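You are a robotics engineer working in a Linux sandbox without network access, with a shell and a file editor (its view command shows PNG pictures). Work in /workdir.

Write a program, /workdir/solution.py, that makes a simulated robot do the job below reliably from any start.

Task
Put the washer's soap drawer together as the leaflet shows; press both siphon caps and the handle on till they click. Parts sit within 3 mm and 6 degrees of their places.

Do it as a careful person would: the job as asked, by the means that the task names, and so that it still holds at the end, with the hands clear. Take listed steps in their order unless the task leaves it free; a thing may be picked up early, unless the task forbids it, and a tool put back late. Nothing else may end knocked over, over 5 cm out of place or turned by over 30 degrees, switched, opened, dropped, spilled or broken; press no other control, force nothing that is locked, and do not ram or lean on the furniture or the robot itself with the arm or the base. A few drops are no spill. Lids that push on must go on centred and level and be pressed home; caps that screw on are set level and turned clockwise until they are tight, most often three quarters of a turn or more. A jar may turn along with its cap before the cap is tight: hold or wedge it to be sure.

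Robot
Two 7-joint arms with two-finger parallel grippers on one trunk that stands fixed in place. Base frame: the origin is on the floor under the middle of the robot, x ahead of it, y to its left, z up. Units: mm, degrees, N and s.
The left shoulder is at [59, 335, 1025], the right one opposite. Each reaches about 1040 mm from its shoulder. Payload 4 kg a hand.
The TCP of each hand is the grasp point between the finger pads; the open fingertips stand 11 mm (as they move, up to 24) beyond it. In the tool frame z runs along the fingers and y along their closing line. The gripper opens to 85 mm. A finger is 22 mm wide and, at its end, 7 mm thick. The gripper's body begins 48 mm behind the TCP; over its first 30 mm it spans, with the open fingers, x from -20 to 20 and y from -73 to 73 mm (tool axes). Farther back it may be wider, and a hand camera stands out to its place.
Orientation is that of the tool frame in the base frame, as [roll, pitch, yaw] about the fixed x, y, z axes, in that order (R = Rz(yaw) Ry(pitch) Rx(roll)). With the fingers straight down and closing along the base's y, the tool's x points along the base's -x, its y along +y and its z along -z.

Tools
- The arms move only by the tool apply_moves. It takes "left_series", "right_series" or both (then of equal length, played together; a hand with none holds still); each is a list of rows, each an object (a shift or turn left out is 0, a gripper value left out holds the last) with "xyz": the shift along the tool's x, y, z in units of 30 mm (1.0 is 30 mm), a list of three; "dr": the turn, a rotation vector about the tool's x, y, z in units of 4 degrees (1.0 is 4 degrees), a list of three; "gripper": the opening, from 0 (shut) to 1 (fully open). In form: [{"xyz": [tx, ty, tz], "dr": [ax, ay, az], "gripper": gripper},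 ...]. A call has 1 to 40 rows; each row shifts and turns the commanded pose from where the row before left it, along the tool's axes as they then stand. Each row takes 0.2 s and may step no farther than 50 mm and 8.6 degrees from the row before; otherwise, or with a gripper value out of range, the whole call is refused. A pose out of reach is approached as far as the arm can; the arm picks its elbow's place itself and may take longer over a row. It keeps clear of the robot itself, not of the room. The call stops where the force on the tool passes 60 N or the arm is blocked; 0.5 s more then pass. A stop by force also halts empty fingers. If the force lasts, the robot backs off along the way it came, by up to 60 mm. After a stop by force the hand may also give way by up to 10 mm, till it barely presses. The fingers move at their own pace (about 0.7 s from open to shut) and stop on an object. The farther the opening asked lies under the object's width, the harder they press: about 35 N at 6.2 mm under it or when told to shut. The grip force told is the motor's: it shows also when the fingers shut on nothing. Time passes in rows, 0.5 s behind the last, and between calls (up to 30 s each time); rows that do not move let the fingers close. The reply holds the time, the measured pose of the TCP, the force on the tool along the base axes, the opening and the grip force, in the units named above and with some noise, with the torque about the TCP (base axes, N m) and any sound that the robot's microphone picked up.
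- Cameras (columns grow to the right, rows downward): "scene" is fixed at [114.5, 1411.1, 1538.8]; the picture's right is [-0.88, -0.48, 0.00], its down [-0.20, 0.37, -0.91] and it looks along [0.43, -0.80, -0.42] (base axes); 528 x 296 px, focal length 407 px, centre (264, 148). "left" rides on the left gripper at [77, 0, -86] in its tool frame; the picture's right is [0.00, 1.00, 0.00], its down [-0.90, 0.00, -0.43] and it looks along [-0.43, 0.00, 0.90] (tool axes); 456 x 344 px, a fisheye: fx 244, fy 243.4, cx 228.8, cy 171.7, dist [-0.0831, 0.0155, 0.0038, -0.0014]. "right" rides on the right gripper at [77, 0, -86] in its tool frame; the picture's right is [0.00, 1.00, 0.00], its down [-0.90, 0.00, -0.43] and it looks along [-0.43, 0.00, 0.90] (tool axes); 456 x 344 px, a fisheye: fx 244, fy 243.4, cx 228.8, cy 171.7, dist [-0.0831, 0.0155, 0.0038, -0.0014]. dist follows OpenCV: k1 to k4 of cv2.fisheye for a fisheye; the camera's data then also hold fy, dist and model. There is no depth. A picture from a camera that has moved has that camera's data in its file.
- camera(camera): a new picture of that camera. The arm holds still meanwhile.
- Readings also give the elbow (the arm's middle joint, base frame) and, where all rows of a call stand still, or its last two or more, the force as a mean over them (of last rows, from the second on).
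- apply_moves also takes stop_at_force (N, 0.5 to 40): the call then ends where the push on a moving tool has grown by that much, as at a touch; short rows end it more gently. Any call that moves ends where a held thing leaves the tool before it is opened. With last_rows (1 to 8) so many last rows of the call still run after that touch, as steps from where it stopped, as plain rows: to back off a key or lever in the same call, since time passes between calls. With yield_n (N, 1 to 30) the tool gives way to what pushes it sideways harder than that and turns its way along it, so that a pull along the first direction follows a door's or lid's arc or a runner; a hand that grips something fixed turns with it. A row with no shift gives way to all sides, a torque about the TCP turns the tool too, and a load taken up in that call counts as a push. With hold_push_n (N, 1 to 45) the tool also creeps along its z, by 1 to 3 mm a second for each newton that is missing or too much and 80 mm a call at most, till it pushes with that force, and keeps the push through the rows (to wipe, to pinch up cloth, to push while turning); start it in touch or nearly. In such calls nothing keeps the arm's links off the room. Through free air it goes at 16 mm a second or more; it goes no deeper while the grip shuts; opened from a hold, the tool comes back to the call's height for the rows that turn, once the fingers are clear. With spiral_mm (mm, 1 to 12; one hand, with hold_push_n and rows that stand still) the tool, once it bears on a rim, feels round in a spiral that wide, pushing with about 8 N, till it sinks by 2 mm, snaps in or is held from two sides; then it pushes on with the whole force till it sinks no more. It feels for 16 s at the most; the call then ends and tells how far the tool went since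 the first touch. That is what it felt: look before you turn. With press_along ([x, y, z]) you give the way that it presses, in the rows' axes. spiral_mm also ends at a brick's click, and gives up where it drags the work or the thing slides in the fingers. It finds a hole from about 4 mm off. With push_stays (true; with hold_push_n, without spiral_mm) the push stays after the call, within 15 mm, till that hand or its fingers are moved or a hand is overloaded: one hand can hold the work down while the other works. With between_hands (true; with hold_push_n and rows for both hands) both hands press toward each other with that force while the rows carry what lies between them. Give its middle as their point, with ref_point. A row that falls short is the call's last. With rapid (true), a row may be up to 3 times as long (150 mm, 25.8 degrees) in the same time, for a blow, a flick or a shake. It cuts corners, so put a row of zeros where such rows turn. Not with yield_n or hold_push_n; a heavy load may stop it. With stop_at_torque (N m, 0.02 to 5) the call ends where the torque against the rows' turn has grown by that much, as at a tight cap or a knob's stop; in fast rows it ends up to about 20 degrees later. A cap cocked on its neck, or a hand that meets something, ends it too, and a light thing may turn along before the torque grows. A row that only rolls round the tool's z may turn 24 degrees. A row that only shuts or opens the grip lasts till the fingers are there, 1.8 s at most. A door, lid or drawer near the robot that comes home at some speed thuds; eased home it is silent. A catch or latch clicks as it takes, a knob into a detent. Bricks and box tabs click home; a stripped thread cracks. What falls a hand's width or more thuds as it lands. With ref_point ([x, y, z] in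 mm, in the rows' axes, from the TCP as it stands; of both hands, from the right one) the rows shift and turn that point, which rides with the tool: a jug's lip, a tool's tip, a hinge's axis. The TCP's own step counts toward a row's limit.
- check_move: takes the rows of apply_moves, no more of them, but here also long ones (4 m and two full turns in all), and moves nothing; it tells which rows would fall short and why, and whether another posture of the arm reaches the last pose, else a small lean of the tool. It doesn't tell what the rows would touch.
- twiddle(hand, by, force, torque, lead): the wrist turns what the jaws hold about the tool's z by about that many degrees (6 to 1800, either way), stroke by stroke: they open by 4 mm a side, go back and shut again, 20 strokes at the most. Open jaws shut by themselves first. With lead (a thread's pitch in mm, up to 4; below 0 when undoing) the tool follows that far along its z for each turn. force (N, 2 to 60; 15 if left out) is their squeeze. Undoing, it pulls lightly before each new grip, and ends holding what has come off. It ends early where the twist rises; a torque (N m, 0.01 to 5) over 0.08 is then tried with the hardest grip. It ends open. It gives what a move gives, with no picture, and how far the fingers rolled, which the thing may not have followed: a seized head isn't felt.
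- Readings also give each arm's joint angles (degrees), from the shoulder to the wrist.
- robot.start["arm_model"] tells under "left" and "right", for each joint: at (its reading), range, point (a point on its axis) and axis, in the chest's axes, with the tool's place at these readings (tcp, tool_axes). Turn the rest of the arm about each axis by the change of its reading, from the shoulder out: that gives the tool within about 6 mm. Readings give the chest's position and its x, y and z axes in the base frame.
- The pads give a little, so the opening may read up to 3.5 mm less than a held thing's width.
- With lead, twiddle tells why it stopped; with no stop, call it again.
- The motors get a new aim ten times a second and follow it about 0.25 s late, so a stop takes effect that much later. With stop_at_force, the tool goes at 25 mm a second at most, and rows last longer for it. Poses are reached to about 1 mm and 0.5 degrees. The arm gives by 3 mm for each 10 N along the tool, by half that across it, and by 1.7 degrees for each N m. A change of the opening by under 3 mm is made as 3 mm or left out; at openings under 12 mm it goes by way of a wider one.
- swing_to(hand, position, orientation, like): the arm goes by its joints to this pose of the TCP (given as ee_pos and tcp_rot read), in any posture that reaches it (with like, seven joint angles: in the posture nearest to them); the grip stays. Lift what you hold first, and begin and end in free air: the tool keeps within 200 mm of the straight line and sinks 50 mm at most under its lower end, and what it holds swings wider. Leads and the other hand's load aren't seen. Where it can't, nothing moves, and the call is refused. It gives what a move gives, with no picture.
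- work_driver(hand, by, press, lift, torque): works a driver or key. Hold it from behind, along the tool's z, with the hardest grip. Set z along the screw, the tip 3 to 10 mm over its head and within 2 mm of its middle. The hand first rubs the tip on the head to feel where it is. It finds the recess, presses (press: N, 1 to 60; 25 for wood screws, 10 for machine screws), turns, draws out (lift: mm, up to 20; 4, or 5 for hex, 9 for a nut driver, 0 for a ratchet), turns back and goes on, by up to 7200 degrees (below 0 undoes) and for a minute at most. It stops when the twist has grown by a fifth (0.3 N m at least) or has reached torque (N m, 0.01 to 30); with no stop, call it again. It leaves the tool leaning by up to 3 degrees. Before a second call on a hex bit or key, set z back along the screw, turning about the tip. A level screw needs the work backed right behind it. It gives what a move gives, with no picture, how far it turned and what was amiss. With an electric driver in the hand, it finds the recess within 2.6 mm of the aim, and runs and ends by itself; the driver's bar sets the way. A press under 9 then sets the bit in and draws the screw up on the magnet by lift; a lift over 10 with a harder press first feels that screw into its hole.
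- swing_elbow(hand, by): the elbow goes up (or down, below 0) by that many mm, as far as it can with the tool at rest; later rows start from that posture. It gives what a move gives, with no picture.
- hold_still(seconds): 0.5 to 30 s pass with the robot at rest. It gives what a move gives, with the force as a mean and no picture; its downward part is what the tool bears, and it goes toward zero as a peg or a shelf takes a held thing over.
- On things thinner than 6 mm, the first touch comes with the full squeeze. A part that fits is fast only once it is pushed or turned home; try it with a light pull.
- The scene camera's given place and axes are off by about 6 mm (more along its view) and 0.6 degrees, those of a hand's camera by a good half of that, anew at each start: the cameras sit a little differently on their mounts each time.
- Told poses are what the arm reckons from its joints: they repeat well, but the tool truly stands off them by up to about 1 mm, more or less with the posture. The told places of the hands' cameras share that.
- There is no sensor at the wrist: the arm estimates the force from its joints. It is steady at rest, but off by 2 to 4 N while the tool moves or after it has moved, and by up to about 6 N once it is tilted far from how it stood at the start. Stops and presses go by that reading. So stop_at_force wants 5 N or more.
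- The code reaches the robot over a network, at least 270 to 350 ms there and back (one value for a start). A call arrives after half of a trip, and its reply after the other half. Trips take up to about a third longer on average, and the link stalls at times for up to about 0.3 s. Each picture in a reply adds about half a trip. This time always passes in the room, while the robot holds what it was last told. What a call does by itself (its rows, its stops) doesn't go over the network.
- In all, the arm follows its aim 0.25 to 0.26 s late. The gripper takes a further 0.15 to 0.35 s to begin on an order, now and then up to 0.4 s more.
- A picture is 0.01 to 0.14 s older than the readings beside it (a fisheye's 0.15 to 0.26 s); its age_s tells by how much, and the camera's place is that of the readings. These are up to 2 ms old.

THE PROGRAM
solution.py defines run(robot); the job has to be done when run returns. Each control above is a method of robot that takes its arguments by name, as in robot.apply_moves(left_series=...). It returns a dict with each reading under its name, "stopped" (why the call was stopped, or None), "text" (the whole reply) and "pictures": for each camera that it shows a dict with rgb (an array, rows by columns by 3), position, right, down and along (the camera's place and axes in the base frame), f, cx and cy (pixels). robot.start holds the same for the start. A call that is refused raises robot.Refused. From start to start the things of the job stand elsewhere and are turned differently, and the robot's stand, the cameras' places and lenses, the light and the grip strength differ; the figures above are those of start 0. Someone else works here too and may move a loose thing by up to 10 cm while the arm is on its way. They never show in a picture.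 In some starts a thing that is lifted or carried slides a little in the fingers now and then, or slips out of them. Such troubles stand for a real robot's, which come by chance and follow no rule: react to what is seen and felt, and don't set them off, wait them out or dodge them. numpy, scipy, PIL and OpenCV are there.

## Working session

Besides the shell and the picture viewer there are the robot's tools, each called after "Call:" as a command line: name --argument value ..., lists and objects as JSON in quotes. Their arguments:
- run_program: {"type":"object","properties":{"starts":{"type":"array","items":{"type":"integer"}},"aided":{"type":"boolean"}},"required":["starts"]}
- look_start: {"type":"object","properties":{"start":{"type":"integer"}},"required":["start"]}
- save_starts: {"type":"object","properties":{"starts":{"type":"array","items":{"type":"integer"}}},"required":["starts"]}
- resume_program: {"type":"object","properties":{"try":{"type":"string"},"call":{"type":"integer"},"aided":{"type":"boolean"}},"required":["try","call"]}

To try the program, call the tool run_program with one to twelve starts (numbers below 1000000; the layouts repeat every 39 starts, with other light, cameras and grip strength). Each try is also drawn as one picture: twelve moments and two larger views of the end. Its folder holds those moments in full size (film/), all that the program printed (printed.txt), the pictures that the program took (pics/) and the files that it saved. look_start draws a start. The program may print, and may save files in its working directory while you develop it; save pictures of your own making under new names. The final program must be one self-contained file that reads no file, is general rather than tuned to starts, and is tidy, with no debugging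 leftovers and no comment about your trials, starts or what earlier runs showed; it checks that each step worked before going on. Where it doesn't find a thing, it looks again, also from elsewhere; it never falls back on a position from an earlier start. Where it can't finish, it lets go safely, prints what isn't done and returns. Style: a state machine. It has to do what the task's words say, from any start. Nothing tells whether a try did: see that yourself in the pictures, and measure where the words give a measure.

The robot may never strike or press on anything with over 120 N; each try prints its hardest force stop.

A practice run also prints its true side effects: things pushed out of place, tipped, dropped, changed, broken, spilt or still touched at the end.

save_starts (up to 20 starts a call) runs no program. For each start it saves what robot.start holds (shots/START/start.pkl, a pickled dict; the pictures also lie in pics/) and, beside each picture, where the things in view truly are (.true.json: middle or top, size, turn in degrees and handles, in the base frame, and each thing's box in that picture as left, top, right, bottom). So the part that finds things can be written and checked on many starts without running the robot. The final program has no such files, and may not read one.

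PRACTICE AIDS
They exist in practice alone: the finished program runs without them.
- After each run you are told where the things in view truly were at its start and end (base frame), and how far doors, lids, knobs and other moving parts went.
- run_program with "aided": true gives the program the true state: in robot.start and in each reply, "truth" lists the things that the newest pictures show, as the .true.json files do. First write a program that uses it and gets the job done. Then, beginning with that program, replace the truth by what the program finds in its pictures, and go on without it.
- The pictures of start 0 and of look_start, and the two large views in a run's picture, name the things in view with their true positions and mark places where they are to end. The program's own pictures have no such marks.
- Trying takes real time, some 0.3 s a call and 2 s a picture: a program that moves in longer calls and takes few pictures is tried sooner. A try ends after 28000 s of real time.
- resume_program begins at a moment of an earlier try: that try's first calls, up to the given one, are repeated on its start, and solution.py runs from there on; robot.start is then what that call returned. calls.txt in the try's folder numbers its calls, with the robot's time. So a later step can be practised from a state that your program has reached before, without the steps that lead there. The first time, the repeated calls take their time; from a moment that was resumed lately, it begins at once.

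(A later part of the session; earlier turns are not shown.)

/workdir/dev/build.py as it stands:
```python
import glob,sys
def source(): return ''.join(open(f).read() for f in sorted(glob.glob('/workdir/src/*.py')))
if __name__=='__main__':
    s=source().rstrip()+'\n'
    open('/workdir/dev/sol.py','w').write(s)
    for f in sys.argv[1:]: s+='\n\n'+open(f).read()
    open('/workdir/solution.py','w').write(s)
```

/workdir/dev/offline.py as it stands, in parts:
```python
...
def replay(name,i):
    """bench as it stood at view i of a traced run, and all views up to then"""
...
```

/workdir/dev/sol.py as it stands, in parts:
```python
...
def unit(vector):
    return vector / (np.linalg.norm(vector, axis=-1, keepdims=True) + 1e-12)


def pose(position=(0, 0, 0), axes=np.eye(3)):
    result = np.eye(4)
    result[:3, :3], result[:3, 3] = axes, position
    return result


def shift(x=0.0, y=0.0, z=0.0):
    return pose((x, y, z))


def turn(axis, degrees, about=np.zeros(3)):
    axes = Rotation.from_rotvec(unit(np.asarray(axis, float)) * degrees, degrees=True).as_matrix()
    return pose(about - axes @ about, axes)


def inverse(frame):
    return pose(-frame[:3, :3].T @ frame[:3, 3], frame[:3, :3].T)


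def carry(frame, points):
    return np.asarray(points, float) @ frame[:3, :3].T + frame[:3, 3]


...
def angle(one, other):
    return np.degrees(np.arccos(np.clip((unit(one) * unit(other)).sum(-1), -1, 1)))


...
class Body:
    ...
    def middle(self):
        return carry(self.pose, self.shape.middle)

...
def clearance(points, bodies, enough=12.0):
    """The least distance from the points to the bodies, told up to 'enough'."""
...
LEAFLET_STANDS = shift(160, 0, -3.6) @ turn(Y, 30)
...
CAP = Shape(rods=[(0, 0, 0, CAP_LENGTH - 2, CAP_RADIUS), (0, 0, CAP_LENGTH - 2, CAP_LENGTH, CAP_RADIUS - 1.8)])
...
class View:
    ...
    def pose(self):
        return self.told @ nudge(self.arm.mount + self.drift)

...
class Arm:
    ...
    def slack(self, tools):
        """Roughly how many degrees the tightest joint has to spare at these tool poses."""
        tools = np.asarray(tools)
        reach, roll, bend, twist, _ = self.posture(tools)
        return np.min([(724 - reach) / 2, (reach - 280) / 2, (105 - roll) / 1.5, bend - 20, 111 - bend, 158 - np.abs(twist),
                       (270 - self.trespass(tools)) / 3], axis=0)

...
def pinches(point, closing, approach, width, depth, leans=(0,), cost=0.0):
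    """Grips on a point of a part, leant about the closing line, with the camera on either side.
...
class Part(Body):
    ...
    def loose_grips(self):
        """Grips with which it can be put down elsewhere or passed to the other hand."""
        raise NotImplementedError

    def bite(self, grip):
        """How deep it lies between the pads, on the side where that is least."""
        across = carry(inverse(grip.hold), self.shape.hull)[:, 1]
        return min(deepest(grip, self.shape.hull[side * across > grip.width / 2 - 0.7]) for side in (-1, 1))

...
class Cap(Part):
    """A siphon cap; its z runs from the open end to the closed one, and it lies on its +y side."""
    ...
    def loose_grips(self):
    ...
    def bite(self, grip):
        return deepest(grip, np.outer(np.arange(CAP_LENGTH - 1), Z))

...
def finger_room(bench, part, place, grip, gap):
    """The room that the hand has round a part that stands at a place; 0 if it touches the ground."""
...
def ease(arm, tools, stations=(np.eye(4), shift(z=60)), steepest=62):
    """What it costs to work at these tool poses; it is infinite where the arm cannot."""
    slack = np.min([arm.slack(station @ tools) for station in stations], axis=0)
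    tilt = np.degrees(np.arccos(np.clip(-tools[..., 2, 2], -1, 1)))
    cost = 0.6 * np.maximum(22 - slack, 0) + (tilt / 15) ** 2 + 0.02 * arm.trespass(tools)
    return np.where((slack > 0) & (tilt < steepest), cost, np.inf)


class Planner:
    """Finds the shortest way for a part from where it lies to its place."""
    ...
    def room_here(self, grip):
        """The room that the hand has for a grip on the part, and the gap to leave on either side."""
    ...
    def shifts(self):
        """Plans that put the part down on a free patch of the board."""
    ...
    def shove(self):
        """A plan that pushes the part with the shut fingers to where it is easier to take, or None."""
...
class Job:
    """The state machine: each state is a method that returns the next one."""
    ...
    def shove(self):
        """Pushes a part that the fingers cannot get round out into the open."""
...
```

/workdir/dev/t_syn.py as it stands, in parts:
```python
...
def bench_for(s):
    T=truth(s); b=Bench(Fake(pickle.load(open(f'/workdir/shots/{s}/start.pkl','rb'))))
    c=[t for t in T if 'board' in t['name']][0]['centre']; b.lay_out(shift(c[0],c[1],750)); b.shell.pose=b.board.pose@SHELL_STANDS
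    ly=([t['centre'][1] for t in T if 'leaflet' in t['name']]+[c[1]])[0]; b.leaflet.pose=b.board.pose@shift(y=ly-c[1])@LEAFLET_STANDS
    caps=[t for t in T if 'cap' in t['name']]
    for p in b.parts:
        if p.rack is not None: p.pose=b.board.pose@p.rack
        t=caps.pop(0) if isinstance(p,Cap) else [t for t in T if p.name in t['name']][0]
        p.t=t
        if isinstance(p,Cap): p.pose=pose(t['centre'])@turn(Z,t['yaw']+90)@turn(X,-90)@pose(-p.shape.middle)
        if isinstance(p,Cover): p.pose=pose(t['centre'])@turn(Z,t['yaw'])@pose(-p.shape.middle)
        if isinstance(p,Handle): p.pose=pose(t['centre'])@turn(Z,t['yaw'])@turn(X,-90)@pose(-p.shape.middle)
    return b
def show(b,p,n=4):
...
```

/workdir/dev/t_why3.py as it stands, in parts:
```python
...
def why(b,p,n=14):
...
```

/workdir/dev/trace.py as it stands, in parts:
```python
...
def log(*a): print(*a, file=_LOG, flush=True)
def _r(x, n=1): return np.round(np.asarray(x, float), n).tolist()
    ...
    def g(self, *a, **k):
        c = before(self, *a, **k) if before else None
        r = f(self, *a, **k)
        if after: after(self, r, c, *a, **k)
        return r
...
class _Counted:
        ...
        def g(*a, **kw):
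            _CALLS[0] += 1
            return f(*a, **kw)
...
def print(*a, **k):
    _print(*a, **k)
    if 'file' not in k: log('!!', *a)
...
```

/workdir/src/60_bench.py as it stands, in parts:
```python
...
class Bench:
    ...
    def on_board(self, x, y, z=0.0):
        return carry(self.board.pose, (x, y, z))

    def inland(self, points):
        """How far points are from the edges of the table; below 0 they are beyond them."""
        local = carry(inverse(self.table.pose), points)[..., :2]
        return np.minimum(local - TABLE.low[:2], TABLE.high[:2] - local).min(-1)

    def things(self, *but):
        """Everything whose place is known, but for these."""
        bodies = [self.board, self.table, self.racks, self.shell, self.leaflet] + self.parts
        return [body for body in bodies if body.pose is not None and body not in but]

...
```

Call:
run_program --starts '[30,37,77]' --aided true

```text
start 30: the program crashed; ended at 181 s after 66 calls; force stops 0; side effects: none; picture: runs/052_start30/film.png
truly, at the start (base frame, mm): long divider middle [528.0, -70.0, 785.0], turned -90.0 degrees; short divider middle [713.0, -260.0, 784.0], turned -90.0 degrees; gel flap middle [713.0, -340.0, 784.0], turned -90.0 degrees; sieve middle [613.0, -260.0, 784.0], turned -90.0 degrees; short divider middle [613.0, -340.0, 784.0], turned -90.0 degrees; softener cover middle [547.0, 149.0, 763.0], turned -47.0 degrees; front panel middle [678.0, 250.0, 790.0], turned 180.0 degrees; siphon cap middle [799.0, -277.0, 751.0], turned 50.0 degrees; siphon cap middle [532.0, -368.0, 761.0], turned 57.0 degrees; drawer handle middle [536.0, 300.0, 756.0], turned -57.0 degrees; soap drawer job board middle [628.0, -50.0, 752.0], turned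 -90.0 degrees; soap drawer shell middle [683.0, -66.0, 778.0], turned -90.0 degrees; soap drawer leaflet middle [884.0, -46.0, 873.0], turned -90.0 degrees
truly, at the end (base frame, mm): long divider middle [528.0, -70.0, 785.0], turned -90.0 degrees; short divider middle [713.0, -260.0, 784.0], turned -90.0 degrees; gel flap middle [713.0, -340.0, 784.0], turned -90.0 degrees; sieve middle [613.0, -260.0, 784.0], turned -90.0 degrees; short divider middle [613.0, -340.0, 784.0], turned -90.0 degrees; softener cover middle [547.0, 149.0, 763.0], turned -47.0 degrees; front panel middle [678.0, 250.0, 790.0], turned 180.0 degrees; siphon cap middle [799.0, -277.0, 751.0], turned 50.0 degrees; siphon cap middle [572.0, -301.0, 761.0], turned -2.0 degrees; drawer handle middle [536.0, 300.0, 756.0], turned -57.0 degrees; soap drawer job board middle [628.0, -50.0, 752.0], turned -90.0 degrees; soap drawer shell middle [683.0, -66.0, 778.0], turned -90.0 degrees; soap drawer leaflet middle [884.0, -46.0, 873.0], turned -90.0 degrees
Traceback (most recent call last):
  File "solution.py", line 2456, in run
    else: _run(robot)
          ~~~~^^^^^^^
  File "solution.py", line 2346, in run
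    Job(robot).run()
    ~~~~~~~~~~~~~~^^
  File "solution.py", line 2018, in run
    state = state()
  File "solution.py", line 2478, in choose_grip
    job.plan=next(Planner(job.bench,job.part).shifts()); job.fumbles=0
             ~~~~^^^^^^^^^^^^^^^^^^^^^^^^^^^^^^^^^^^^^^
StopIteration

start 37: the program crashed; ended at 262 s after 94 calls; force stops 0; side effects: none; picture: runs/052_start37/film.png
truly, at the start (base frame, mm): long divider middle [378.0, 30.0, 785.0], turned -90.0 degrees; short divider middle [563.0, -160.0, 784.0], turned -90.0 degrees; gel flap middle [563.0, -240.0, 784.0], turned -90.0 degrees; sieve middle [463.0, -160.0, 784.0], turned -90.0 degrees; short divider middle [463.0, -240.0, 784.0], turned -90.0 degrees; softener cover middle [370.0, 333.0, 763.0], turned 104.0 degrees; front panel middle [528.0, 350.0, 790.0], turned 180.0 degrees; siphon cap middle [540.0, -273.0, 761.0], turned -155.0 degrees; siphon cap middle [425.0, 27.0, 761.0], turned 64.0 degrees; drawer handle middle [426.0, 189.0, 758.0], turned -78.0 degrees; soap drawer shell middle [533.0, 34.0, 778.0], turned -90.0 degrees; soap drawer job board middle [478.0, 50.0, 752.0], turned -90.0 degrees; soap drawer leaflet middle [738.0, 38.0, 873.0], turned -89.0 degrees
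truly, at the end (base frame, mm): long divider middle [378.0, 30.0, 785.0], turned -90.0 degrees; short divider middle [563.0, -160.0, 784.0], turned -90.0 degrees; gel flap middle [563.0, -240.0, 784.0], turned -90.0 degrees; sieve middle [463.0, -160.0, 784.0], turned -90.0 degrees; short divider middle [463.0, -240.0, 784.0], turned -90.0 degrees; softener cover middle [370.0, 333.0, 763.0], turned 104.0 degrees; front panel middle [528.0, 350.0, 790.0], turned 180.0 degrees; siphon cap middle [540.0, -273.0, 761.0], turned -155.0 degrees; siphon cap middle [420.0, 50.0, 761.0], turned -178.0 degrees; drawer handle middle [426.0, 189.0, 758.0], turned -78.0 degrees; soap drawer job board middle [478.0, 50.0, 752.0], turned -90.0 degrees; soap drawer shell middle [533.0, 34.0, 778.0], turned -90.0 degrees; soap drawer leaflet middle [738.0, 38.0, 873.0], turned -89.0 degrees
Traceback (most recent call last):
  File "solution.py", line 2456, in run
    else: _run(robot)
          ~~~~^^^^^^^
  File "solution.py", line 2346, in run
    Job(robot).run()
    ~~~~~~~~~~~~~~^^
  File "solution.py", line 2018, in run
    state = state()
  File "solution.py", line 2478, in choose_grip
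    job.plan=next(Planner(job.bench,job.part).shifts()); job.fumbles=0
             ~~~~^^^^^^^^^^^^^^^^^^^^^^^^^^^^^^^^^^^^^^
StopIteration

start 77: the program crashed; ended at 577 s after 222 calls; force stops 0; side effects: none; picture: runs/052_start77/film.png
truly, at the start (base frame, mm): long divider middle [428.0, 80.0, 785.0], turned -90.0 degrees; short divider middle [613.0, -110.0, 784.0], turned -90.0 degrees; gel flap middle [613.0, -190.0, 784.0], turned -90.0 degrees; sieve middle [513.0, -110.0, 784.0], turned -90.0 degrees; short divider middle [513.0, -190.0, 784.0], turned -90.0 degrees; softener cover middle [420.0, 300.0, 763.0], turned -104.0 degrees; front panel middle [578.0, 400.0, 790.0], turned 180.0 degrees; siphon cap middle [466.0, 40.0, 761.0], turned -166.0 degrees; siphon cap middle [396.0, -71.0, 761.0], turned 41.0 degrees; drawer handle middle [652.0, 458.0, 753.0], turned -18.0 degrees; soap drawer shell middle [583.0, 84.0, 778.0], turned -90.0 degrees; soap drawer job board middle [528.0, 100.0, 752.0], turned -90.0 degrees; soap drawer leaflet middle [785.0, 100.0, 873.0], turned -90.0 degrees
truly, at the end (base frame, mm): long divider middle [428.0, 80.0, 785.0], turned -90.0 degrees; short divider middle [613.0, -110.0, 784.0], turned -90.0 degrees; gel flap middle [613.0, -190.0, 784.0], turned -90.0 degrees; sieve middle [513.0, -110.0, 784.0], turned -90.0 degrees; short divider middle [513.0, -190.0, 784.0], turned -90.0 degrees; softener cover middle [420.0, 300.0, 763.0], turned -104.0 degrees; front panel middle [578.0, 400.0, 790.0], turned 180.0 degrees; siphon cap middle [470.0, 199.0, 761.0], turned 75.0 degrees; siphon cap middle [396.0, -71.0, 761.0], turned 41.0 degrees; drawer handle middle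 [652.0, 458.0, 753.0], turned -18.0 degrees; soap drawer job board middle [528.0, 100.0, 752.0], turned -90.0 degrees; soap drawer shell middle [583.0, 84.0, 778.0], turned -90.0 degrees; soap drawer leaflet middle [785.0, 100.0, 873.0], turned -90.0 degrees
Traceback (most recent call last):
  File "solution.py", line 2456, in run
    else: _run(robot)
          ~~~~^^^^^^^
  File "solution.py", line 2346, in run
    Job(robot).run()
    ~~~~~~~~~~~~~~^^
  File "solution.py", line 2018, in run
    state = state()
  File "solution.py", line 2478, in choose_grip
    job.plan=next(Planner(job.bench,job.part).shifts()); job.fumbles=0
             ~~~~^^^^^^^^^^^^^^^^^^^^^^^^^^^^^^^^^^^^^^
StopIteration
```

```bash
cd /workdir/dev; for s in 30 37 77; do grep -A1 "SKEW\|!!\|call . 3  F\|s11" ../runs/052_start$s/log.txt | grep "SKEW\|!!\|s11" | cut -c1-100; grep "spot siphon" ../runs/052_start$s/log.txt | tail -7 | cut -c1-70; done
cat > x_skew.py <<'E'
# ---- practice only: take a lying cap askew again and again
_SK=[75,-60,45,-30,15,-75,60,-45,30,-15]; _loose=Cap.loose_grips; _K=[None,0]
def _askew(cap):
    G=_loose(cap)
    if _K[0] is None: return G
    c=carry(turn(Y,_K[0]),Z)
    return [g for g in G if g.cost>=35 and abs(g.hold[:3,1]@c)>0.999 and g.width>25]
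Cap.loose_grips=_askew
Cap.set_downs=lambda cap: [(turn(X,-90),0.0)]
def choose_grip(job):
    _K[1]+=1; job.moves=0
    if not _SK or _K[1]>15: return job.finish
    for k in _SK+[None]:
        _K[0]=k; job.plan=next(Planner(job.bench,job.part).shifts(),None); job.fumbles=0
        if job.plan: break
    if not job.plan: return job.finish
    if k: _SK.remove(k)
    log('SKEW',k,'w',round(job.plan.grip.width,1),'tilt',round(angle((job.part.pose@job.plan.grip.hold)[:3,2],-Z)),'to',_r(carry(inverse(job.bench.board.pose)@job.plan.place,CAP.middle)))
    return job.reach
Job.choose_grip=choose_grip
E
python3 build.py trace.py x_skew.py
```

```text
SKEW None w 22.0 tilt 0 to [-58.3, -250.0, 11.0]
  spot siphon cap True [-96.4, -318.0, 11.0] [0.21, 0.98, -0.0] [0.84,
  spot siphon cap True [172.1, -227.1, 1.3] [0.0, 1.0, -0.0] [0.83, 0.
  spot siphon cap True [-96.7, -317.7, 10.9] [0.21, 0.98, 0.0] [0.94] 
  spot siphon cap True [-55.3, -250.7, 11.0] [-0.0, 1.0, -0.01] [0.95]
SKEW None w 42.4 tilt 0 to [-58.3, 0.0, 11.0]
SKEW 15 w 42.4 tilt 1 to [-58.3, 0.0, 11.0]
  spot siphon cap True [-52.7, -23.2, 10.9] [0.0, 1.0, 0.01] [0.92, 0.
  spot siphon cap True [62.3, -323.0, 11.1] [0.0, 1.0, -0.01] [0.92, 0
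  spot siphon cap True [-52.7, -23.0, 10.8] [0.0, 1.0, 0.0] [0.91] [0.
  spot siphon cap True [-60.7, -1.1, 11.0] [0.0, 1.0, -0.01] [0.91] [0
  spot siphon cap True [-58.1, 0.1, 10.8] [0.0, 1.0, -0.01] [0.95] [0.
SKEW None w 22.0 tilt 0 to [-58.3, -150.0, 11.0]
SKEW 15 w 42.4 tilt 20 to [-58.3, 100.0, 11.0]
SKEW 30 w 43.9 tilt 10 to [-58.3, 100.0, 11.0]
SKEW 45 w 42.4 tilt 10 to [-58.3, 100.0, 11.0]
SKEW 60 w 38.1 tilt 10 to [-58.3, 100.0, 11.0]
SKEW 75 w 31.1 tilt 10 to [-58.3, 100.0, 11.0]
SKEW -75 w 31.1 tilt 9 to [-58.3, 100.0, 11.0]
  spot siphon cap True [-57.2, 100.1, 11.0] [-0.0, 1.0, 0.0] [0.85] [0
  spot siphon cap True [-58.9, 99.5, 10.9] [-0.0, 1.0, -0.0] [0.97] [0
  spot siphon cap True [-58.4, 99.5, 10.9] [0.0, 1.0, 0.0] [0.94] [1.0
  spot siphon cap False [-58.1, 99.9, 11.4]  [0.4] [3.3, -0.2, 0.7] [2
  spot siphon cap True [-60.8, 100.3, 10.9] [-0.0, 1.0, -0.01] [0.58, 
  spot siphon cap True [-58.5, 100.6, 11.0] [0.0, 1.0, -0.02] [0.96] [
  spot siphon cap True [-58.6, 99.9, 10.9] [0.0, 1.0, 0.01] [0.86] [-0
```

Call:
run_program --starts '[30,37,77]' --aided true

```text
start 30: the program ran to its end; ended at 946 s after 364 calls; force stops 0; side effects: none; picture: runs/053_start30/film.png
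truly, at the start (base frame, mm): long divider middle [528.0, -70.0, 785.0], turned -90.0 degrees; short divider middle [713.0, -260.0, 784.0], turned -90.0 degrees; gel flap middle [713.0, -340.0, 784.0], turned -90.0 degrees; sieve middle [613.0, -260.0, 784.0], turned -90.0 degrees; short divider middle [613.0, -340.0, 784.0], turned -90.0 degrees; softener cover middle [547.0, 149.0, 763.0], turned -47.0 degrees; front panel middle [678.0, 250.0, 790.0], turned 180.0 degrees; siphon cap middle [799.0, -277.0, 751.0], turned 50.0 degrees; siphon cap middle [532.0, -368.0, 761.0], turned 57.0 degrees; drawer handle middle [536.0, 300.0, 756.0], turned -57.0 degrees; soap drawer job board middle [628.0, -50.0, 752.0], turned -90.0 degrees; soap drawer shell middle [683.0, -66.0, 778.0], turned -90.0 degrees; soap drawer leaflet middle [884.0, -46.0, 873.0], turned -90.0 degrees
truly, at the end (base frame, mm): long divider middle [528.0, -70.0, 785.0], turned -90.0 degrees; short divider middle [713.0, -260.0, 784.0], turned -90.0 degrees; gel flap middle [713.0, -340.0, 784.0], turned -90.0 degrees; sieve middle [613.0, -260.0, 784.0], turned -90.0 degrees; short divider middle [613.0, -340.0, 784.0], turned -90.0 degrees; softener cover middle [547.0, 149.0, 763.0], turned -47.0 degrees; front panel middle [678.0, 250.0, 790.0], turned 180.0 degrees; siphon cap middle [610.0, 198.0, 761.0], turned 65.0 degrees; drawer handle middle [536.0, 300.0, 756.0], turned -57.0 degrees
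reach: the siphon cap is not where it was
Not done: siphon cap, siphon cap, long divider, short divider, short divider, sieve, gel flap, softener cover, front panel, handle

start 37: the program ran to its end; ended at 1131 s after 450 calls; force stops 0; side effects: none; picture: runs/053_start37/film.png
truly, at the start (base frame, mm): long divider middle [378.0, 30.0, 785.0], turned -90.0 degrees; short divider middle [563.0, -160.0, 784.0], turned -90.0 degrees; gel flap middle [563.0, -240.0, 784.0], turned -90.0 degrees; sieve middle [463.0, -160.0, 784.0], turned -90.0 degrees; short divider middle [463.0, -240.0, 784.0], turned -90.0 degrees; softener cover middle [370.0, 333.0, 763.0], turned 104.0 degrees; front panel middle [528.0, 350.0, 790.0], turned 180.0 degrees; siphon cap middle [540.0, -273.0, 761.0], turned -155.0 degrees; siphon cap middle [425.0, 27.0, 761.0], turned 64.0 degrees; drawer handle middle [426.0, 189.0, 758.0], turned -78.0 degrees; soap drawer shell middle [533.0, 34.0, 778.0], turned -90.0 degrees; soap drawer job board middle [478.0, 50.0, 752.0], turned -90.0 degrees; soap drawer leaflet middle [738.0, 38.0, 873.0], turned -89.0 degrees
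truly, at the end (base frame, mm): long divider middle [378.0, 30.0, 785.0], turned -90.0 degrees; short divider middle [563.0, -160.0, 784.0], turned -90.0 degrees; gel flap middle [563.0, -240.0, 784.0], turned -90.0 degrees; sieve middle [463.0, -160.0, 784.0], turned -90.0 degrees; short divider middle [463.0, -240.0, 784.0], turned -90.0 degrees; softener cover middle [370.0, 333.0, 763.0], turned 104.0 degrees; front panel middle [528.0, 350.0, 790.0], turned 180.0 degrees; siphon cap middle [540.0, -273.0, 761.0], turned -155.0 degrees; siphon cap middle [430.0, -32.0, 761.0], turned 172.0 degrees; drawer handle middle [426.0, 189.0, 758.0], turned -78.0 degrees
reach: the siphon cap is not where it was
Not done: siphon cap, siphon cap, long divider, short divider, short divider, sieve, gel flap, softener cover, front panel, handle

start 77: the program ran to its end; ended at 996 s after 419 calls; force stops 0; side effects: none; picture: runs/053_start77/film.png
truly, at the start (base frame, mm): long divider middle [428.0, 80.0, 785.0], turned -90.0 degrees; short divider middle [613.0, -110.0, 784.0], turned -90.0 degrees; gel flap middle [613.0, -190.0, 784.0], turned -90.0 degrees; sieve middle [513.0, -110.0, 784.0], turned -90.0 degrees; short divider middle [513.0, -190.0, 784.0], turned -90.0 degrees; softener cover middle [420.0, 300.0, 763.0], turned -104.0 degrees; front panel middle [578.0, 400.0, 790.0], turned 180.0 degrees; siphon cap middle [466.0, 40.0, 761.0], turned -166.0 degrees; siphon cap middle [396.0, -71.0, 761.0], turned 41.0 degrees; drawer handle middle [652.0, 458.0, 753.0], turned -18.0 degrees; soap drawer shell middle [583.0, 84.0, 778.0], turned -90.0 degrees; soap drawer job board middle [528.0, 100.0, 752.0], turned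 -90.0 degrees; soap drawer leaflet middle [785.0, 100.0, 873.0], turned -90.0 degrees
truly, at the end (base frame, mm): long divider middle [428.0, 80.0, 785.0], turned -90.0 degrees; short divider middle [613.0, -110.0, 784.0], turned -90.0 degrees; gel flap middle [613.0, -190.0, 784.0], turned -90.0 degrees; sieve middle [513.0, -110.0, 784.0], turned -90.0 degrees; short divider middle [513.0, -190.0, 784.0], turned -90.0 degrees; softener cover middle [420.0, 300.0, 763.0], turned -104.0 degrees; front panel middle [578.0, 400.0, 790.0], turned 180.0 degrees; siphon cap middle [471.0, 199.0, 761.0], turned 93.0 degrees; siphon cap middle [396.0, -71.0, 761.0], turned 41.0 degrees; drawer handle middle [652.0, 458.0, 753.0], turned -18.0 degrees
Not done: siphon cap, siphon cap, long divider, short divider, short divider, sieve, gel flap, softener cover, front panel, handle
```

```bash
cd /workdir/dev; for r in 052_start37 052_start77 053_start30 053_start37 053_start77; do echo $r; grep "SKEW\|!!\|{'stop_at_force': 1[13]}\|look_round" ../runs/$r/log.txt | sed "s/ to \[.*//; s/.*call.*open/open/; s/head pan.*//; s/== look_round.*/LR/" | tr '\n' ' ' | sed 's/SKEW/\nSKEW/g' | cut -c1-110; echo; done
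```

```text
052_start37

SKEW None w 42.4 tilt 0 open 40.2 41.1   
SKEW 15 w 42.4 tilt 1 open 40.9 40.4   

052_start77

SKEW None w 22.0 tilt 0 open 21.6 35.7   
SKEW 15 w 42.4 tilt 20 open 41.5 35.3   
SKEW 30 w 43.9 tilt 10 open 42.0 35.3   
SKEW 45 w 42.4 tilt 10 open 40.3 35.5   
SKEW 60 w 38.1 tilt 10 open 21.6 35.7   LR 
SKEW 75 w 31.1 tilt 10 open 21.6 36.0   
SKEW -75 w 31.1 tilt 9 open 21.6 35.9   

053_start30

SKEW 75 w 31.1 tilt 10 open 21.6 44.8   
SKEW -60 w 38.1 tilt 20 open 21.9 45.0   LR 
SKEW -30 w 43.9 tilt 20 open 42.9 44.4   
SKEW 45 w 42.4 tilt 19 open 40.8 44.2   
SKEW 15 w 42.4 tilt 1 open 40.8 45.0   
SKEW 30 w 43.9 tilt 20 open 42.9 44.4   
SKEW -75 w 31.1 tilt 20 open 21.9 45.2   
SKEW -45 w 42.4 tilt 20 !! reach: the siphon cap is not where it was LR 
SKEW None w 38.0 tilt 30 open 38.1 44.4   
SKEW 60 w 38.1 tilt 20 open 21.6 44.0   LR 
SKEW -15 w 42.4 tilt 20 open 41.1 44.8   !! Not done: siphon cap, siphon cap, long divider, short divider, sho

053_start37

SKEW 45 w 42.4 tilt 0 open 40.2 40.8   
SKEW 15 w 42.4 tilt 1 open 41.3 39.9   
SKEW -15 w 42.4 tilt 1 open 41.3 40.2   
SKEW None w 38.0 tilt 1 open 37.4 40.4   
SKEW None w 38.0 tilt 1 open 37.4 40.6   
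SKEW None w 38.0 tilt 1 open 37.4 40.4   
SKEW None w 38.0 tilt 0 open 37.4 41.1   
SKEW None w 38.0 tilt 1 open 37.4 41.0   
SKEW None w 38.0 tilt 1 open 37.4 41.1   
SKEW None w 38.0 tilt 1 open 38.1 40.6   
SKEW None w 38.0 tilt 1 open 38.1 40.5   
SKEW None w 38.0 tilt 1 open 37.4 40.4   
SKEW None w 38.0 tilt 1 open 37.4 40.5   
SKEW None w 38.0 tilt 1 open 38.1 41.0   
SKEW None w 38.0 tilt 1 !! reach: the siphon cap is not where it was LR !! Not done: siphon cap, siphon cap, l

053_start77

SKEW 75 w 31.1 tilt 10 open 20.9 35.8   
SKEW 45 w 42.4 tilt 11 open 40.8 35.8   
SKEW 60 w 38.1 tilt 10 open 22.1 36.1   LR 
SKEW -60 w 38.1 tilt 10 open 21.6 35.3   LR 
SKEW -75 w 31.1 tilt 10 open 21.6 35.7   
SKEW None w 22.0 tilt 15 open 21.6 35.9   
SKEW None w 22.0 tilt 15 open 21.6 35.6   
SKEW None w 22.0 tilt 15 open 21.6 35.8   
SKEW None w 22.0 tilt 15 open 22.1 35.7   
SKEW None w 22.0 tilt 15 open 22.1 36.0   
SKEW None w 22.0 tilt 15 open 22.1 35.3   
SKEW None w 22.0 tilt 15 open 22.1 35.5   
SKEW None w 22.0 tilt 15 open 22.1 35.6   
SKEW None w 22.0 tilt 15 open 22.1 35.5   
SKEW None w 22.0 tilt 14 open 22.1 36.1   !! Not done: siphon cap, siphon cap, long divider, short divider, sh
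```

```bash
cd /workdir/dev; export OMP_NUM_THREADS=1 OPENBLAS_NUM_THREADS=1; python3 build.py; cat > t_map.py <<'E'
from t_syn import *
from multiprocessing import Pool
def scene(i):
    R=np.random.default_rng(i); s=int(R.integers(39)); b=bench_for(s); p=b.parts[0]; others=b.things(p,b.board,b.table)
    while True:
        x,y=R.uniform(-140,215),R.uniform(-372,372)
        z=11 if abs(x)<140 and abs(y)<340 else 1
        P=pose(b.on_board(x,y,z))@turn(Z,R.uniform(0,360))@turn(X,-90)@pose(-p.shape.middle)
        hit=lambda P: clearance(carry(P,p.shape.hull),others+[b.board]*(z==1),2)<0.15
        if hit(P) or (abs(x-55)<70 and abs(y+20)<120) or (x>160 and abs(y)<210): continue
        if i%2:
            w=unit(np.cross(Z,P[:3,2]))
            for k in range(70):
                if hit(pose(w)@P): break
                P=pose(w)@P
            else: continue
            q=carry(inverse(b.board.pose)@P,p.shape.middle)
            if b.inland(carry(P,p.shape.middle))<5 or (z==11 and (abs(q[0])>140 or abs(q[1])>340)): continue
        p.pose=P; return s,b,p
def has(b,p,G,least):
    P=Planner(b,p); E=np.min([ease(a,p.pose@np.array([g.hold for g in G])) for a in b.arms],0)+[g.cost for g in G]
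    return any(P.room_here(G[k])[0]>least for k in np.argsort(E) if np.isfinite(E[k]))
def one(i):
    s,b,p=scene(i); G=Planner(b,p).loose_grips(); old=[g for g in G if g.width in (22,38)]
    o=has(b,p,old,1.2); n=o or has(b,p,G,1.2); n2=n or has(b,p,G,0.3); sh=n2 or Planner(b,p).shove() is not None
    return i,s,int(b.board.pose[0,3]),carry(inverse(b.board.pose),p.middle)[:2].round().astype(int).tolist(),round(np.degrees(np.arctan2(*p.pose[1::-1,2]))%180),o,n,n2,sh
if __name__=='__main__':
    with Pool(2) as P: A=P.map(one,range(int(sys.argv[1])),4)
    for k in (0,1): print('rolled' if k else 'free',np.mean([a[-4:] for a in A[k::2]],0).round(3))
    for a in A:
        if not a[-2]: print(*a[:5],'shove' if a[-1] else 'STUCK')
E
time python3 t_map.py 600
```

```text
free [0.963 0.997 0.997 0.997]
rolled [0.817 0.943 0.967 0.977]
13 34 528 [164, 222] 4 STUCK
187 22 478 [174, -225] 167 STUCK
202 7 578 [195, -244] 179 STUCK
313 12 478 [-31, -48] 76 shove
335 4 528 [46, 322] 9 STUCK
349 30 628 [43, -165] 6 shove
353 6 528 [153, -301] 94 shove
381 30 628 [239, -226] 152 STUCK
489 37 478 [-41, 23] 74 STUCK
513 37 478 [-44, 22] 56 STUCK
581 3 628 [188, 224] 4 STUCK
real	3m3.868s
user	6m2.775s
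sys	0m0.524s
```

```bash
cd /workdir/dev; export OMP_NUM_THREADS=1 OPENBLAS_NUM_THREADS=1; python3 - <<'E'
s=open('t_syn.py').read()
s=s.replace("""    ly=([t['centre'][1] for t in T if 'leaflet' in t['name']]+[c[1]])[0]; b.leaflet.pose=b.board.pose@shift(y=ly-c[1])@LEAFLET_STANDS
""","""    L=([t for t in T if 'leaflet' in t['name']]+[dict(centre=(c[0]+257,c[1]),yaw=-90)])[0]; b.leaflet.pose=shift(*L['centre'][:2],750)@turn(Z,L['yaw']+90)@shift(-257)@LEAFLET_STANDS
""")
open('t_syn.py','w').write(s)
E
cat > t_marg.py <<'E'
from t_syn import *
from multiprocessing import Pool
def best_room(b,p):
    P=Planner(b,p); G=P.loose_grips(); H=p.pose@np.array([g.hold for g in G]); E=np.min([ease(a,H) for a in b.arms],0)+[g.cost for g in G]; r=[]
    for k in np.argsort(E):
        if not np.isfinite(E[k]) or sum(x>4 for x in r)>=6: break
        r.append(P.room_here(G[k])[0])
    return round(max(r,default=-9),1),sum(x>1.2 for x in r)
def one(s):
    b=bench_for(s); out=[]
    for p in b.parts:
        if isinstance(p,(Cap,Handle,Cover)):
            r=best_room(b,p)
            if r[0]<4 or r[1]<6: out.append((p.name,carry(inverse(b.board.pose),p.middle).round().tolist(),r))
        if not isinstance(p,Cap): p.pose=p.place
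        if p is b.parts[1]:
            for q in b.parts[:2]: q.pose=q.place
    return s,out
if __name__=='__main__':
    with Pool(2) as P:
        for s,o in P.map(one,range(39)):
            if o: print(s,*o)
E
python3 t_marg.py; python3 - <<'E'
from t_syn import *
from t_why3 import why
b=bench_for(30); p=[q for q in b.parts[:2] if q.middle[0]>700][0]; why(b,p,8); print(show(b,p))
E
```

```text
5 ('handle', [63.0, 149.0, 8.0], (np.float64(5.0), np.int64(4)))
siphon cap mid [ 171. -227.    1.] axis [-0.64 -0.77  0.  ] leaflet y 4
   8.0 8.0 r 19 22.0 4.0 [-4.0, -20.0, 39.0] [0.18, 0.5, -0.85] ['racks'] [-12.0, -46.0, -19.0] 0
   8.0 8.0 r 19 22.0 4.0 [-4.0, -20.0, 39.0] [0.18, 0.5, -0.85] ['racks'] [12.0, 46.0, -19.0] 0
   8.0 8.0 r 31 22.0 3.9 [-4.0, -20.0, 43.0] [0.27, 0.58, -0.77] ['racks'] [-12.0, -46.0, -19.0] 0
   8.0 8.0 r 31 22.0 3.9 [-4.0, -20.0, 43.0] [0.27, 0.58, -0.77] ['racks'] [12.0, 46.0, -19.0] 0
   8.0 2.5 r -6 22.0 3.8 [-4.0, -20.0, 37.0] [0.01, 0.33, -0.94] ['racks'] [8.0, 26.0, 17.0] 0
   8.0 2.5 r 20 22.0 2.0 [-4.0, -20.0, 44.0] [0.18, 0.5, -0.85] ['racks'] [-8.0, -26.0, 12.0] 0
   8.0 2.5 r 20 22.0 2.0 [-4.0, -20.0, 44.0] [0.18, 0.5, -0.85] ['racks'] [8.0, 26.0, 12.0] 0
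   8.0 0.0 r -5 22.0 2.5 [-4.0, -20.0, 42.0] [0.01, 0.33, -0.94] ['racks'] [8.0, 26.0, 17.0] 0
r w22 t40/52 s27 r8 2s > l w22 t10/10 s25 r8 0s
```

```bash
cd /workdir/dev; export OMP_NUM_THREADS=1 OPENBLAS_NUM_THREADS=1; python3 - <<'E'
from t_syn import *
from t_why3 import why
b,V=replay('053_start30',13); p=b.parts[1]; b.parts[0].pose=b.parts[0].place
b2,_=replay('050_start30',25); p.pose=b2.parts[1].pose
why(b,p,16); print(show(b,p))
E
```

```text
siphon cap mid [ 171. -227.    3.] axis [ 0.77 -0.64  0.  ] leaflet y 5
   6.7 5.1 r -8 22.0 2.0 [10.0, -21.0, 33.0] [0.05, 0.47, -0.88] ['leaflet'] [11.0, 21.0, 21.0] 0
   6.7 5.1 r -8 22.0 2.0 [10.0, -21.0, 33.0] [0.05, 0.47, -0.88] ['leaflet'] [-11.0, -21.0, 21.0] 0
   5.6 0.0 r -2 43.90896534380864 6.2 [5.0, -16.0, 22.0] [0.06, 0.33, -0.94] short divider [14.0, -54.0, -22.0] 0
   5.6 0.0 r -2 43.90896534380864 6.2 [5.0, -16.0, 22.0] [0.06, 0.33, -0.94] short divider [-14.0, 54.0, -22.0] 0
   4.1 3.9 r 5 22.0 2.5 [9.0, -19.0, 37.0] [0.26, 0.31, -0.91] gel flap [14.0, -60.0, -56.0] 0
   4.1 3.9 r 24 22.0 2.5 [9.0, -19.0, 37.0] [0.26, 0.31, -0.91] gel flap [-14.0, 60.0, -56.0] 0
   2.8 2.5 r -6 22.0 2.0 [10.0, -21.0, 27.0] [0.05, 0.47, -0.88] ['leaflet'] [11.0, 21.0, 21.0] 0
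   2.8 2.5 r -6 22.0 2.0 [10.0, -21.0, 27.0] [0.05, 0.47, -0.88] ['leaflet'] [-11.0, -21.0, 21.0] 0
   0.7 0.0 r 0 42.39920039123706 6.9 [3.0, -16.0, 20.0] [0.08, 0.16, -0.98] short divider [-4.0, -56.0, -22.0] 0
   0.7 0.0 r 0 42.39920039123706 6.9 [3.0, -16.0, 20.0] [0.08, 0.16, -0.98] short divider [4.0, 56.0, -22.0] 0
   0.3 0.0 r 12 42.39920039123706 6.0 [6.0, -17.0, 21.0] [0.15, 0.31, -0.94] short divider [4.0, -56.0, -22.0] 0
   0.3 0.0 r 12 42.39920039123706 6.0 [6.0, -17.0, 21.0] [0.15, 0.31, -0.94] short divider [-4.0, 56.0, -22.0] 0
   0.2 0.2 r 5 22.0 2.5 [9.0, -19.0, 32.0] [0.26, 0.31, -0.91] gel flap [14.0, -58.0, -54.0] 0
   0.2 0.2 r 26 22.0 2.5 [9.0, -19.0, 32.0] [0.26, 0.31, -0.91] gel flap [-14.0, 58.0, -54.0] 0
   -0.1 0.0 r -7 43.90896534380864 6.9 [2.0, -15.0, 20.0] [0.03, 0.17, -0.99] short divider [12.0, -56.0, -22.0] 0
   -0.1 0.0 r -7 43.90896534380864 6.9 [2.0, -15.0, 20.0] [0.03, 0.17, -0.99] short divider [-12.0, 56.0, -22.0] 0
NO PLAN 4s
```

```bash
cd /workdir/dev; export OMP_NUM_THREADS=1 OPENBLAS_NUM_THREADS=1; cat > t_30.py <<'E'
from t_syn import *
from t_why3 import why
b,V=replay('053_start30',13); p=b.parts[1]; b.parts[0].pose=b.parts[0].place
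b2,_=replay('050_start30',25); p.pose=b2.parts[1].pose; p.pose=shift(z=b.board.pose[2,3]+1-p.middle[2])@p.pose
if __name__=='__main__':
    P=Planner(b,p); pl=P.shove(); print('shove',pl and (pl.arm.name,(pl.place-p.pose)[:3,3].round(),(p.pose@pl.grip.hold)[:3,2].round(2),finger_room(b,p,p.pose,pl.grip,0)))
    rows=[]
    for skew,roll,lean,h in itertools.product(range(-75,91,15),(0,-8,8,-16,16),range(-50,51,10),(19,26,33,12,5)):
        if abs(skew)<60 and h!=19: continue
        c=carry(turn(Y,skew),Z); R=turn(np.cross(c,Y),roll); w=np.abs(c)@(22,0,38)
        for g in pinches((0,0,h),carry(R,c),carry(R,Y),w,8.5-abs(roll)*(w/2+10)/57,(lean,)):
            t=p.pose@g.hold
            for a in b.arms:
                if np.isfinite(ease(a,t[None])[0]):
                    r=P.room_here(g)[0]
                    if r>0.5: rows.append((round(r,1),a.name[0],round(float(a.slack([t])[0])),skew,roll,lean,h,round(p.bite(g),1),t[:3,2].round(2).tolist()))
    print(len(rows))
    for r in sorted(rows,reverse=True)[:40]: print(*r)
E
python3 t_30.py
```

```text
shove ('right', array([19., -5.,  0.]), array([ 0.07,  0.25, -0.97]), np.float64(3.584403121212631))
30
8.0 r 25 0 16 40 19 0.0 [0.25, 0.63, -0.74]
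8.0 r 25 0 16 40 19 0.0 [0.25, 0.63, -0.74]
8.0 r 12 -15 8 40 19 0.7 [0.17, 0.63, -0.76]
8.0 r 12 -15 8 40 19 0.7 [0.17, 0.63, -0.76]
8.0 r 10 0 16 30 19 0.0 [0.14, 0.54, -0.83]
8.0 r 10 0 16 30 19 0.0 [0.14, 0.54, -0.83]
8.0 r 4 -15 8 30 19 2.6 [0.1, 0.5, -0.86]
8.0 r 4 -15 8 30 19 2.6 [0.1, 0.5, -0.86]
5.4 r 11 15 16 20 19 0.0 [0.13, 0.41, -0.9]
5.4 r 11 15 16 20 19 0.0 [0.13, 0.41, -0.9]
3.6 r 6 -75 -16 10 33 0.0 [0.12, 0.3, -0.95]
3.6 r 6 -75 -16 10 33 0.0 [0.12, 0.3, -0.95]
3.2 r 5 -60 -16 20 33 0.0 [0.13, 0.41, -0.9]
3.2 r 5 -60 -16 20 33 0.0 [0.13, 0.41, -0.9]
2.8 r 18 -60 -16 10 33 0.0 [0.2, 0.25, -0.95]
2.8 r 18 -60 -16 10 33 0.0 [0.2, 0.25, -0.95]
2.7 r 29 0 8 40 19 0.0 [0.33, 0.56, -0.76]
2.7 r 29 0 8 40 19 0.0 [0.33, 0.56, -0.76]
2.5 r 29 -60 -16 0 33 1.7 [0.26, 0.09, -0.96]
2.5 r 29 -60 -16 0 33 1.7 [0.26, 0.09, -0.96]
2.5 r 26 0 8 30 19 0.8 [0.23, 0.46, -0.86]
2.5 r 26 0 8 30 19 0.8 [0.23, 0.46, -0.86]
2.5 r 21 -60 -16 10 26 0.0 [0.2, 0.25, -0.95]
2.5 r 21 -60 -16 10 26 0.0 [0.2, 0.25, -0.95]
2.5 r 10 0 8 20 19 2.9 [0.12, 0.34, -0.93]
1.9 r 3 -15 16 50 19 0.0 [0.16, 0.77, -0.62]
1.9 r 3 -15 16 50 19 0.0 [0.16, 0.77, -0.62]
1.4 r 8 -60 -16 20 26 0.0 [0.13, 0.41, -0.9]
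1.4 r 8 -60 -16 20 26 0.0 [0.13, 0.41, -0.9]
1.1 r 4 90 16 30 33 1.7 [0.54, -0.14, -0.83]
```

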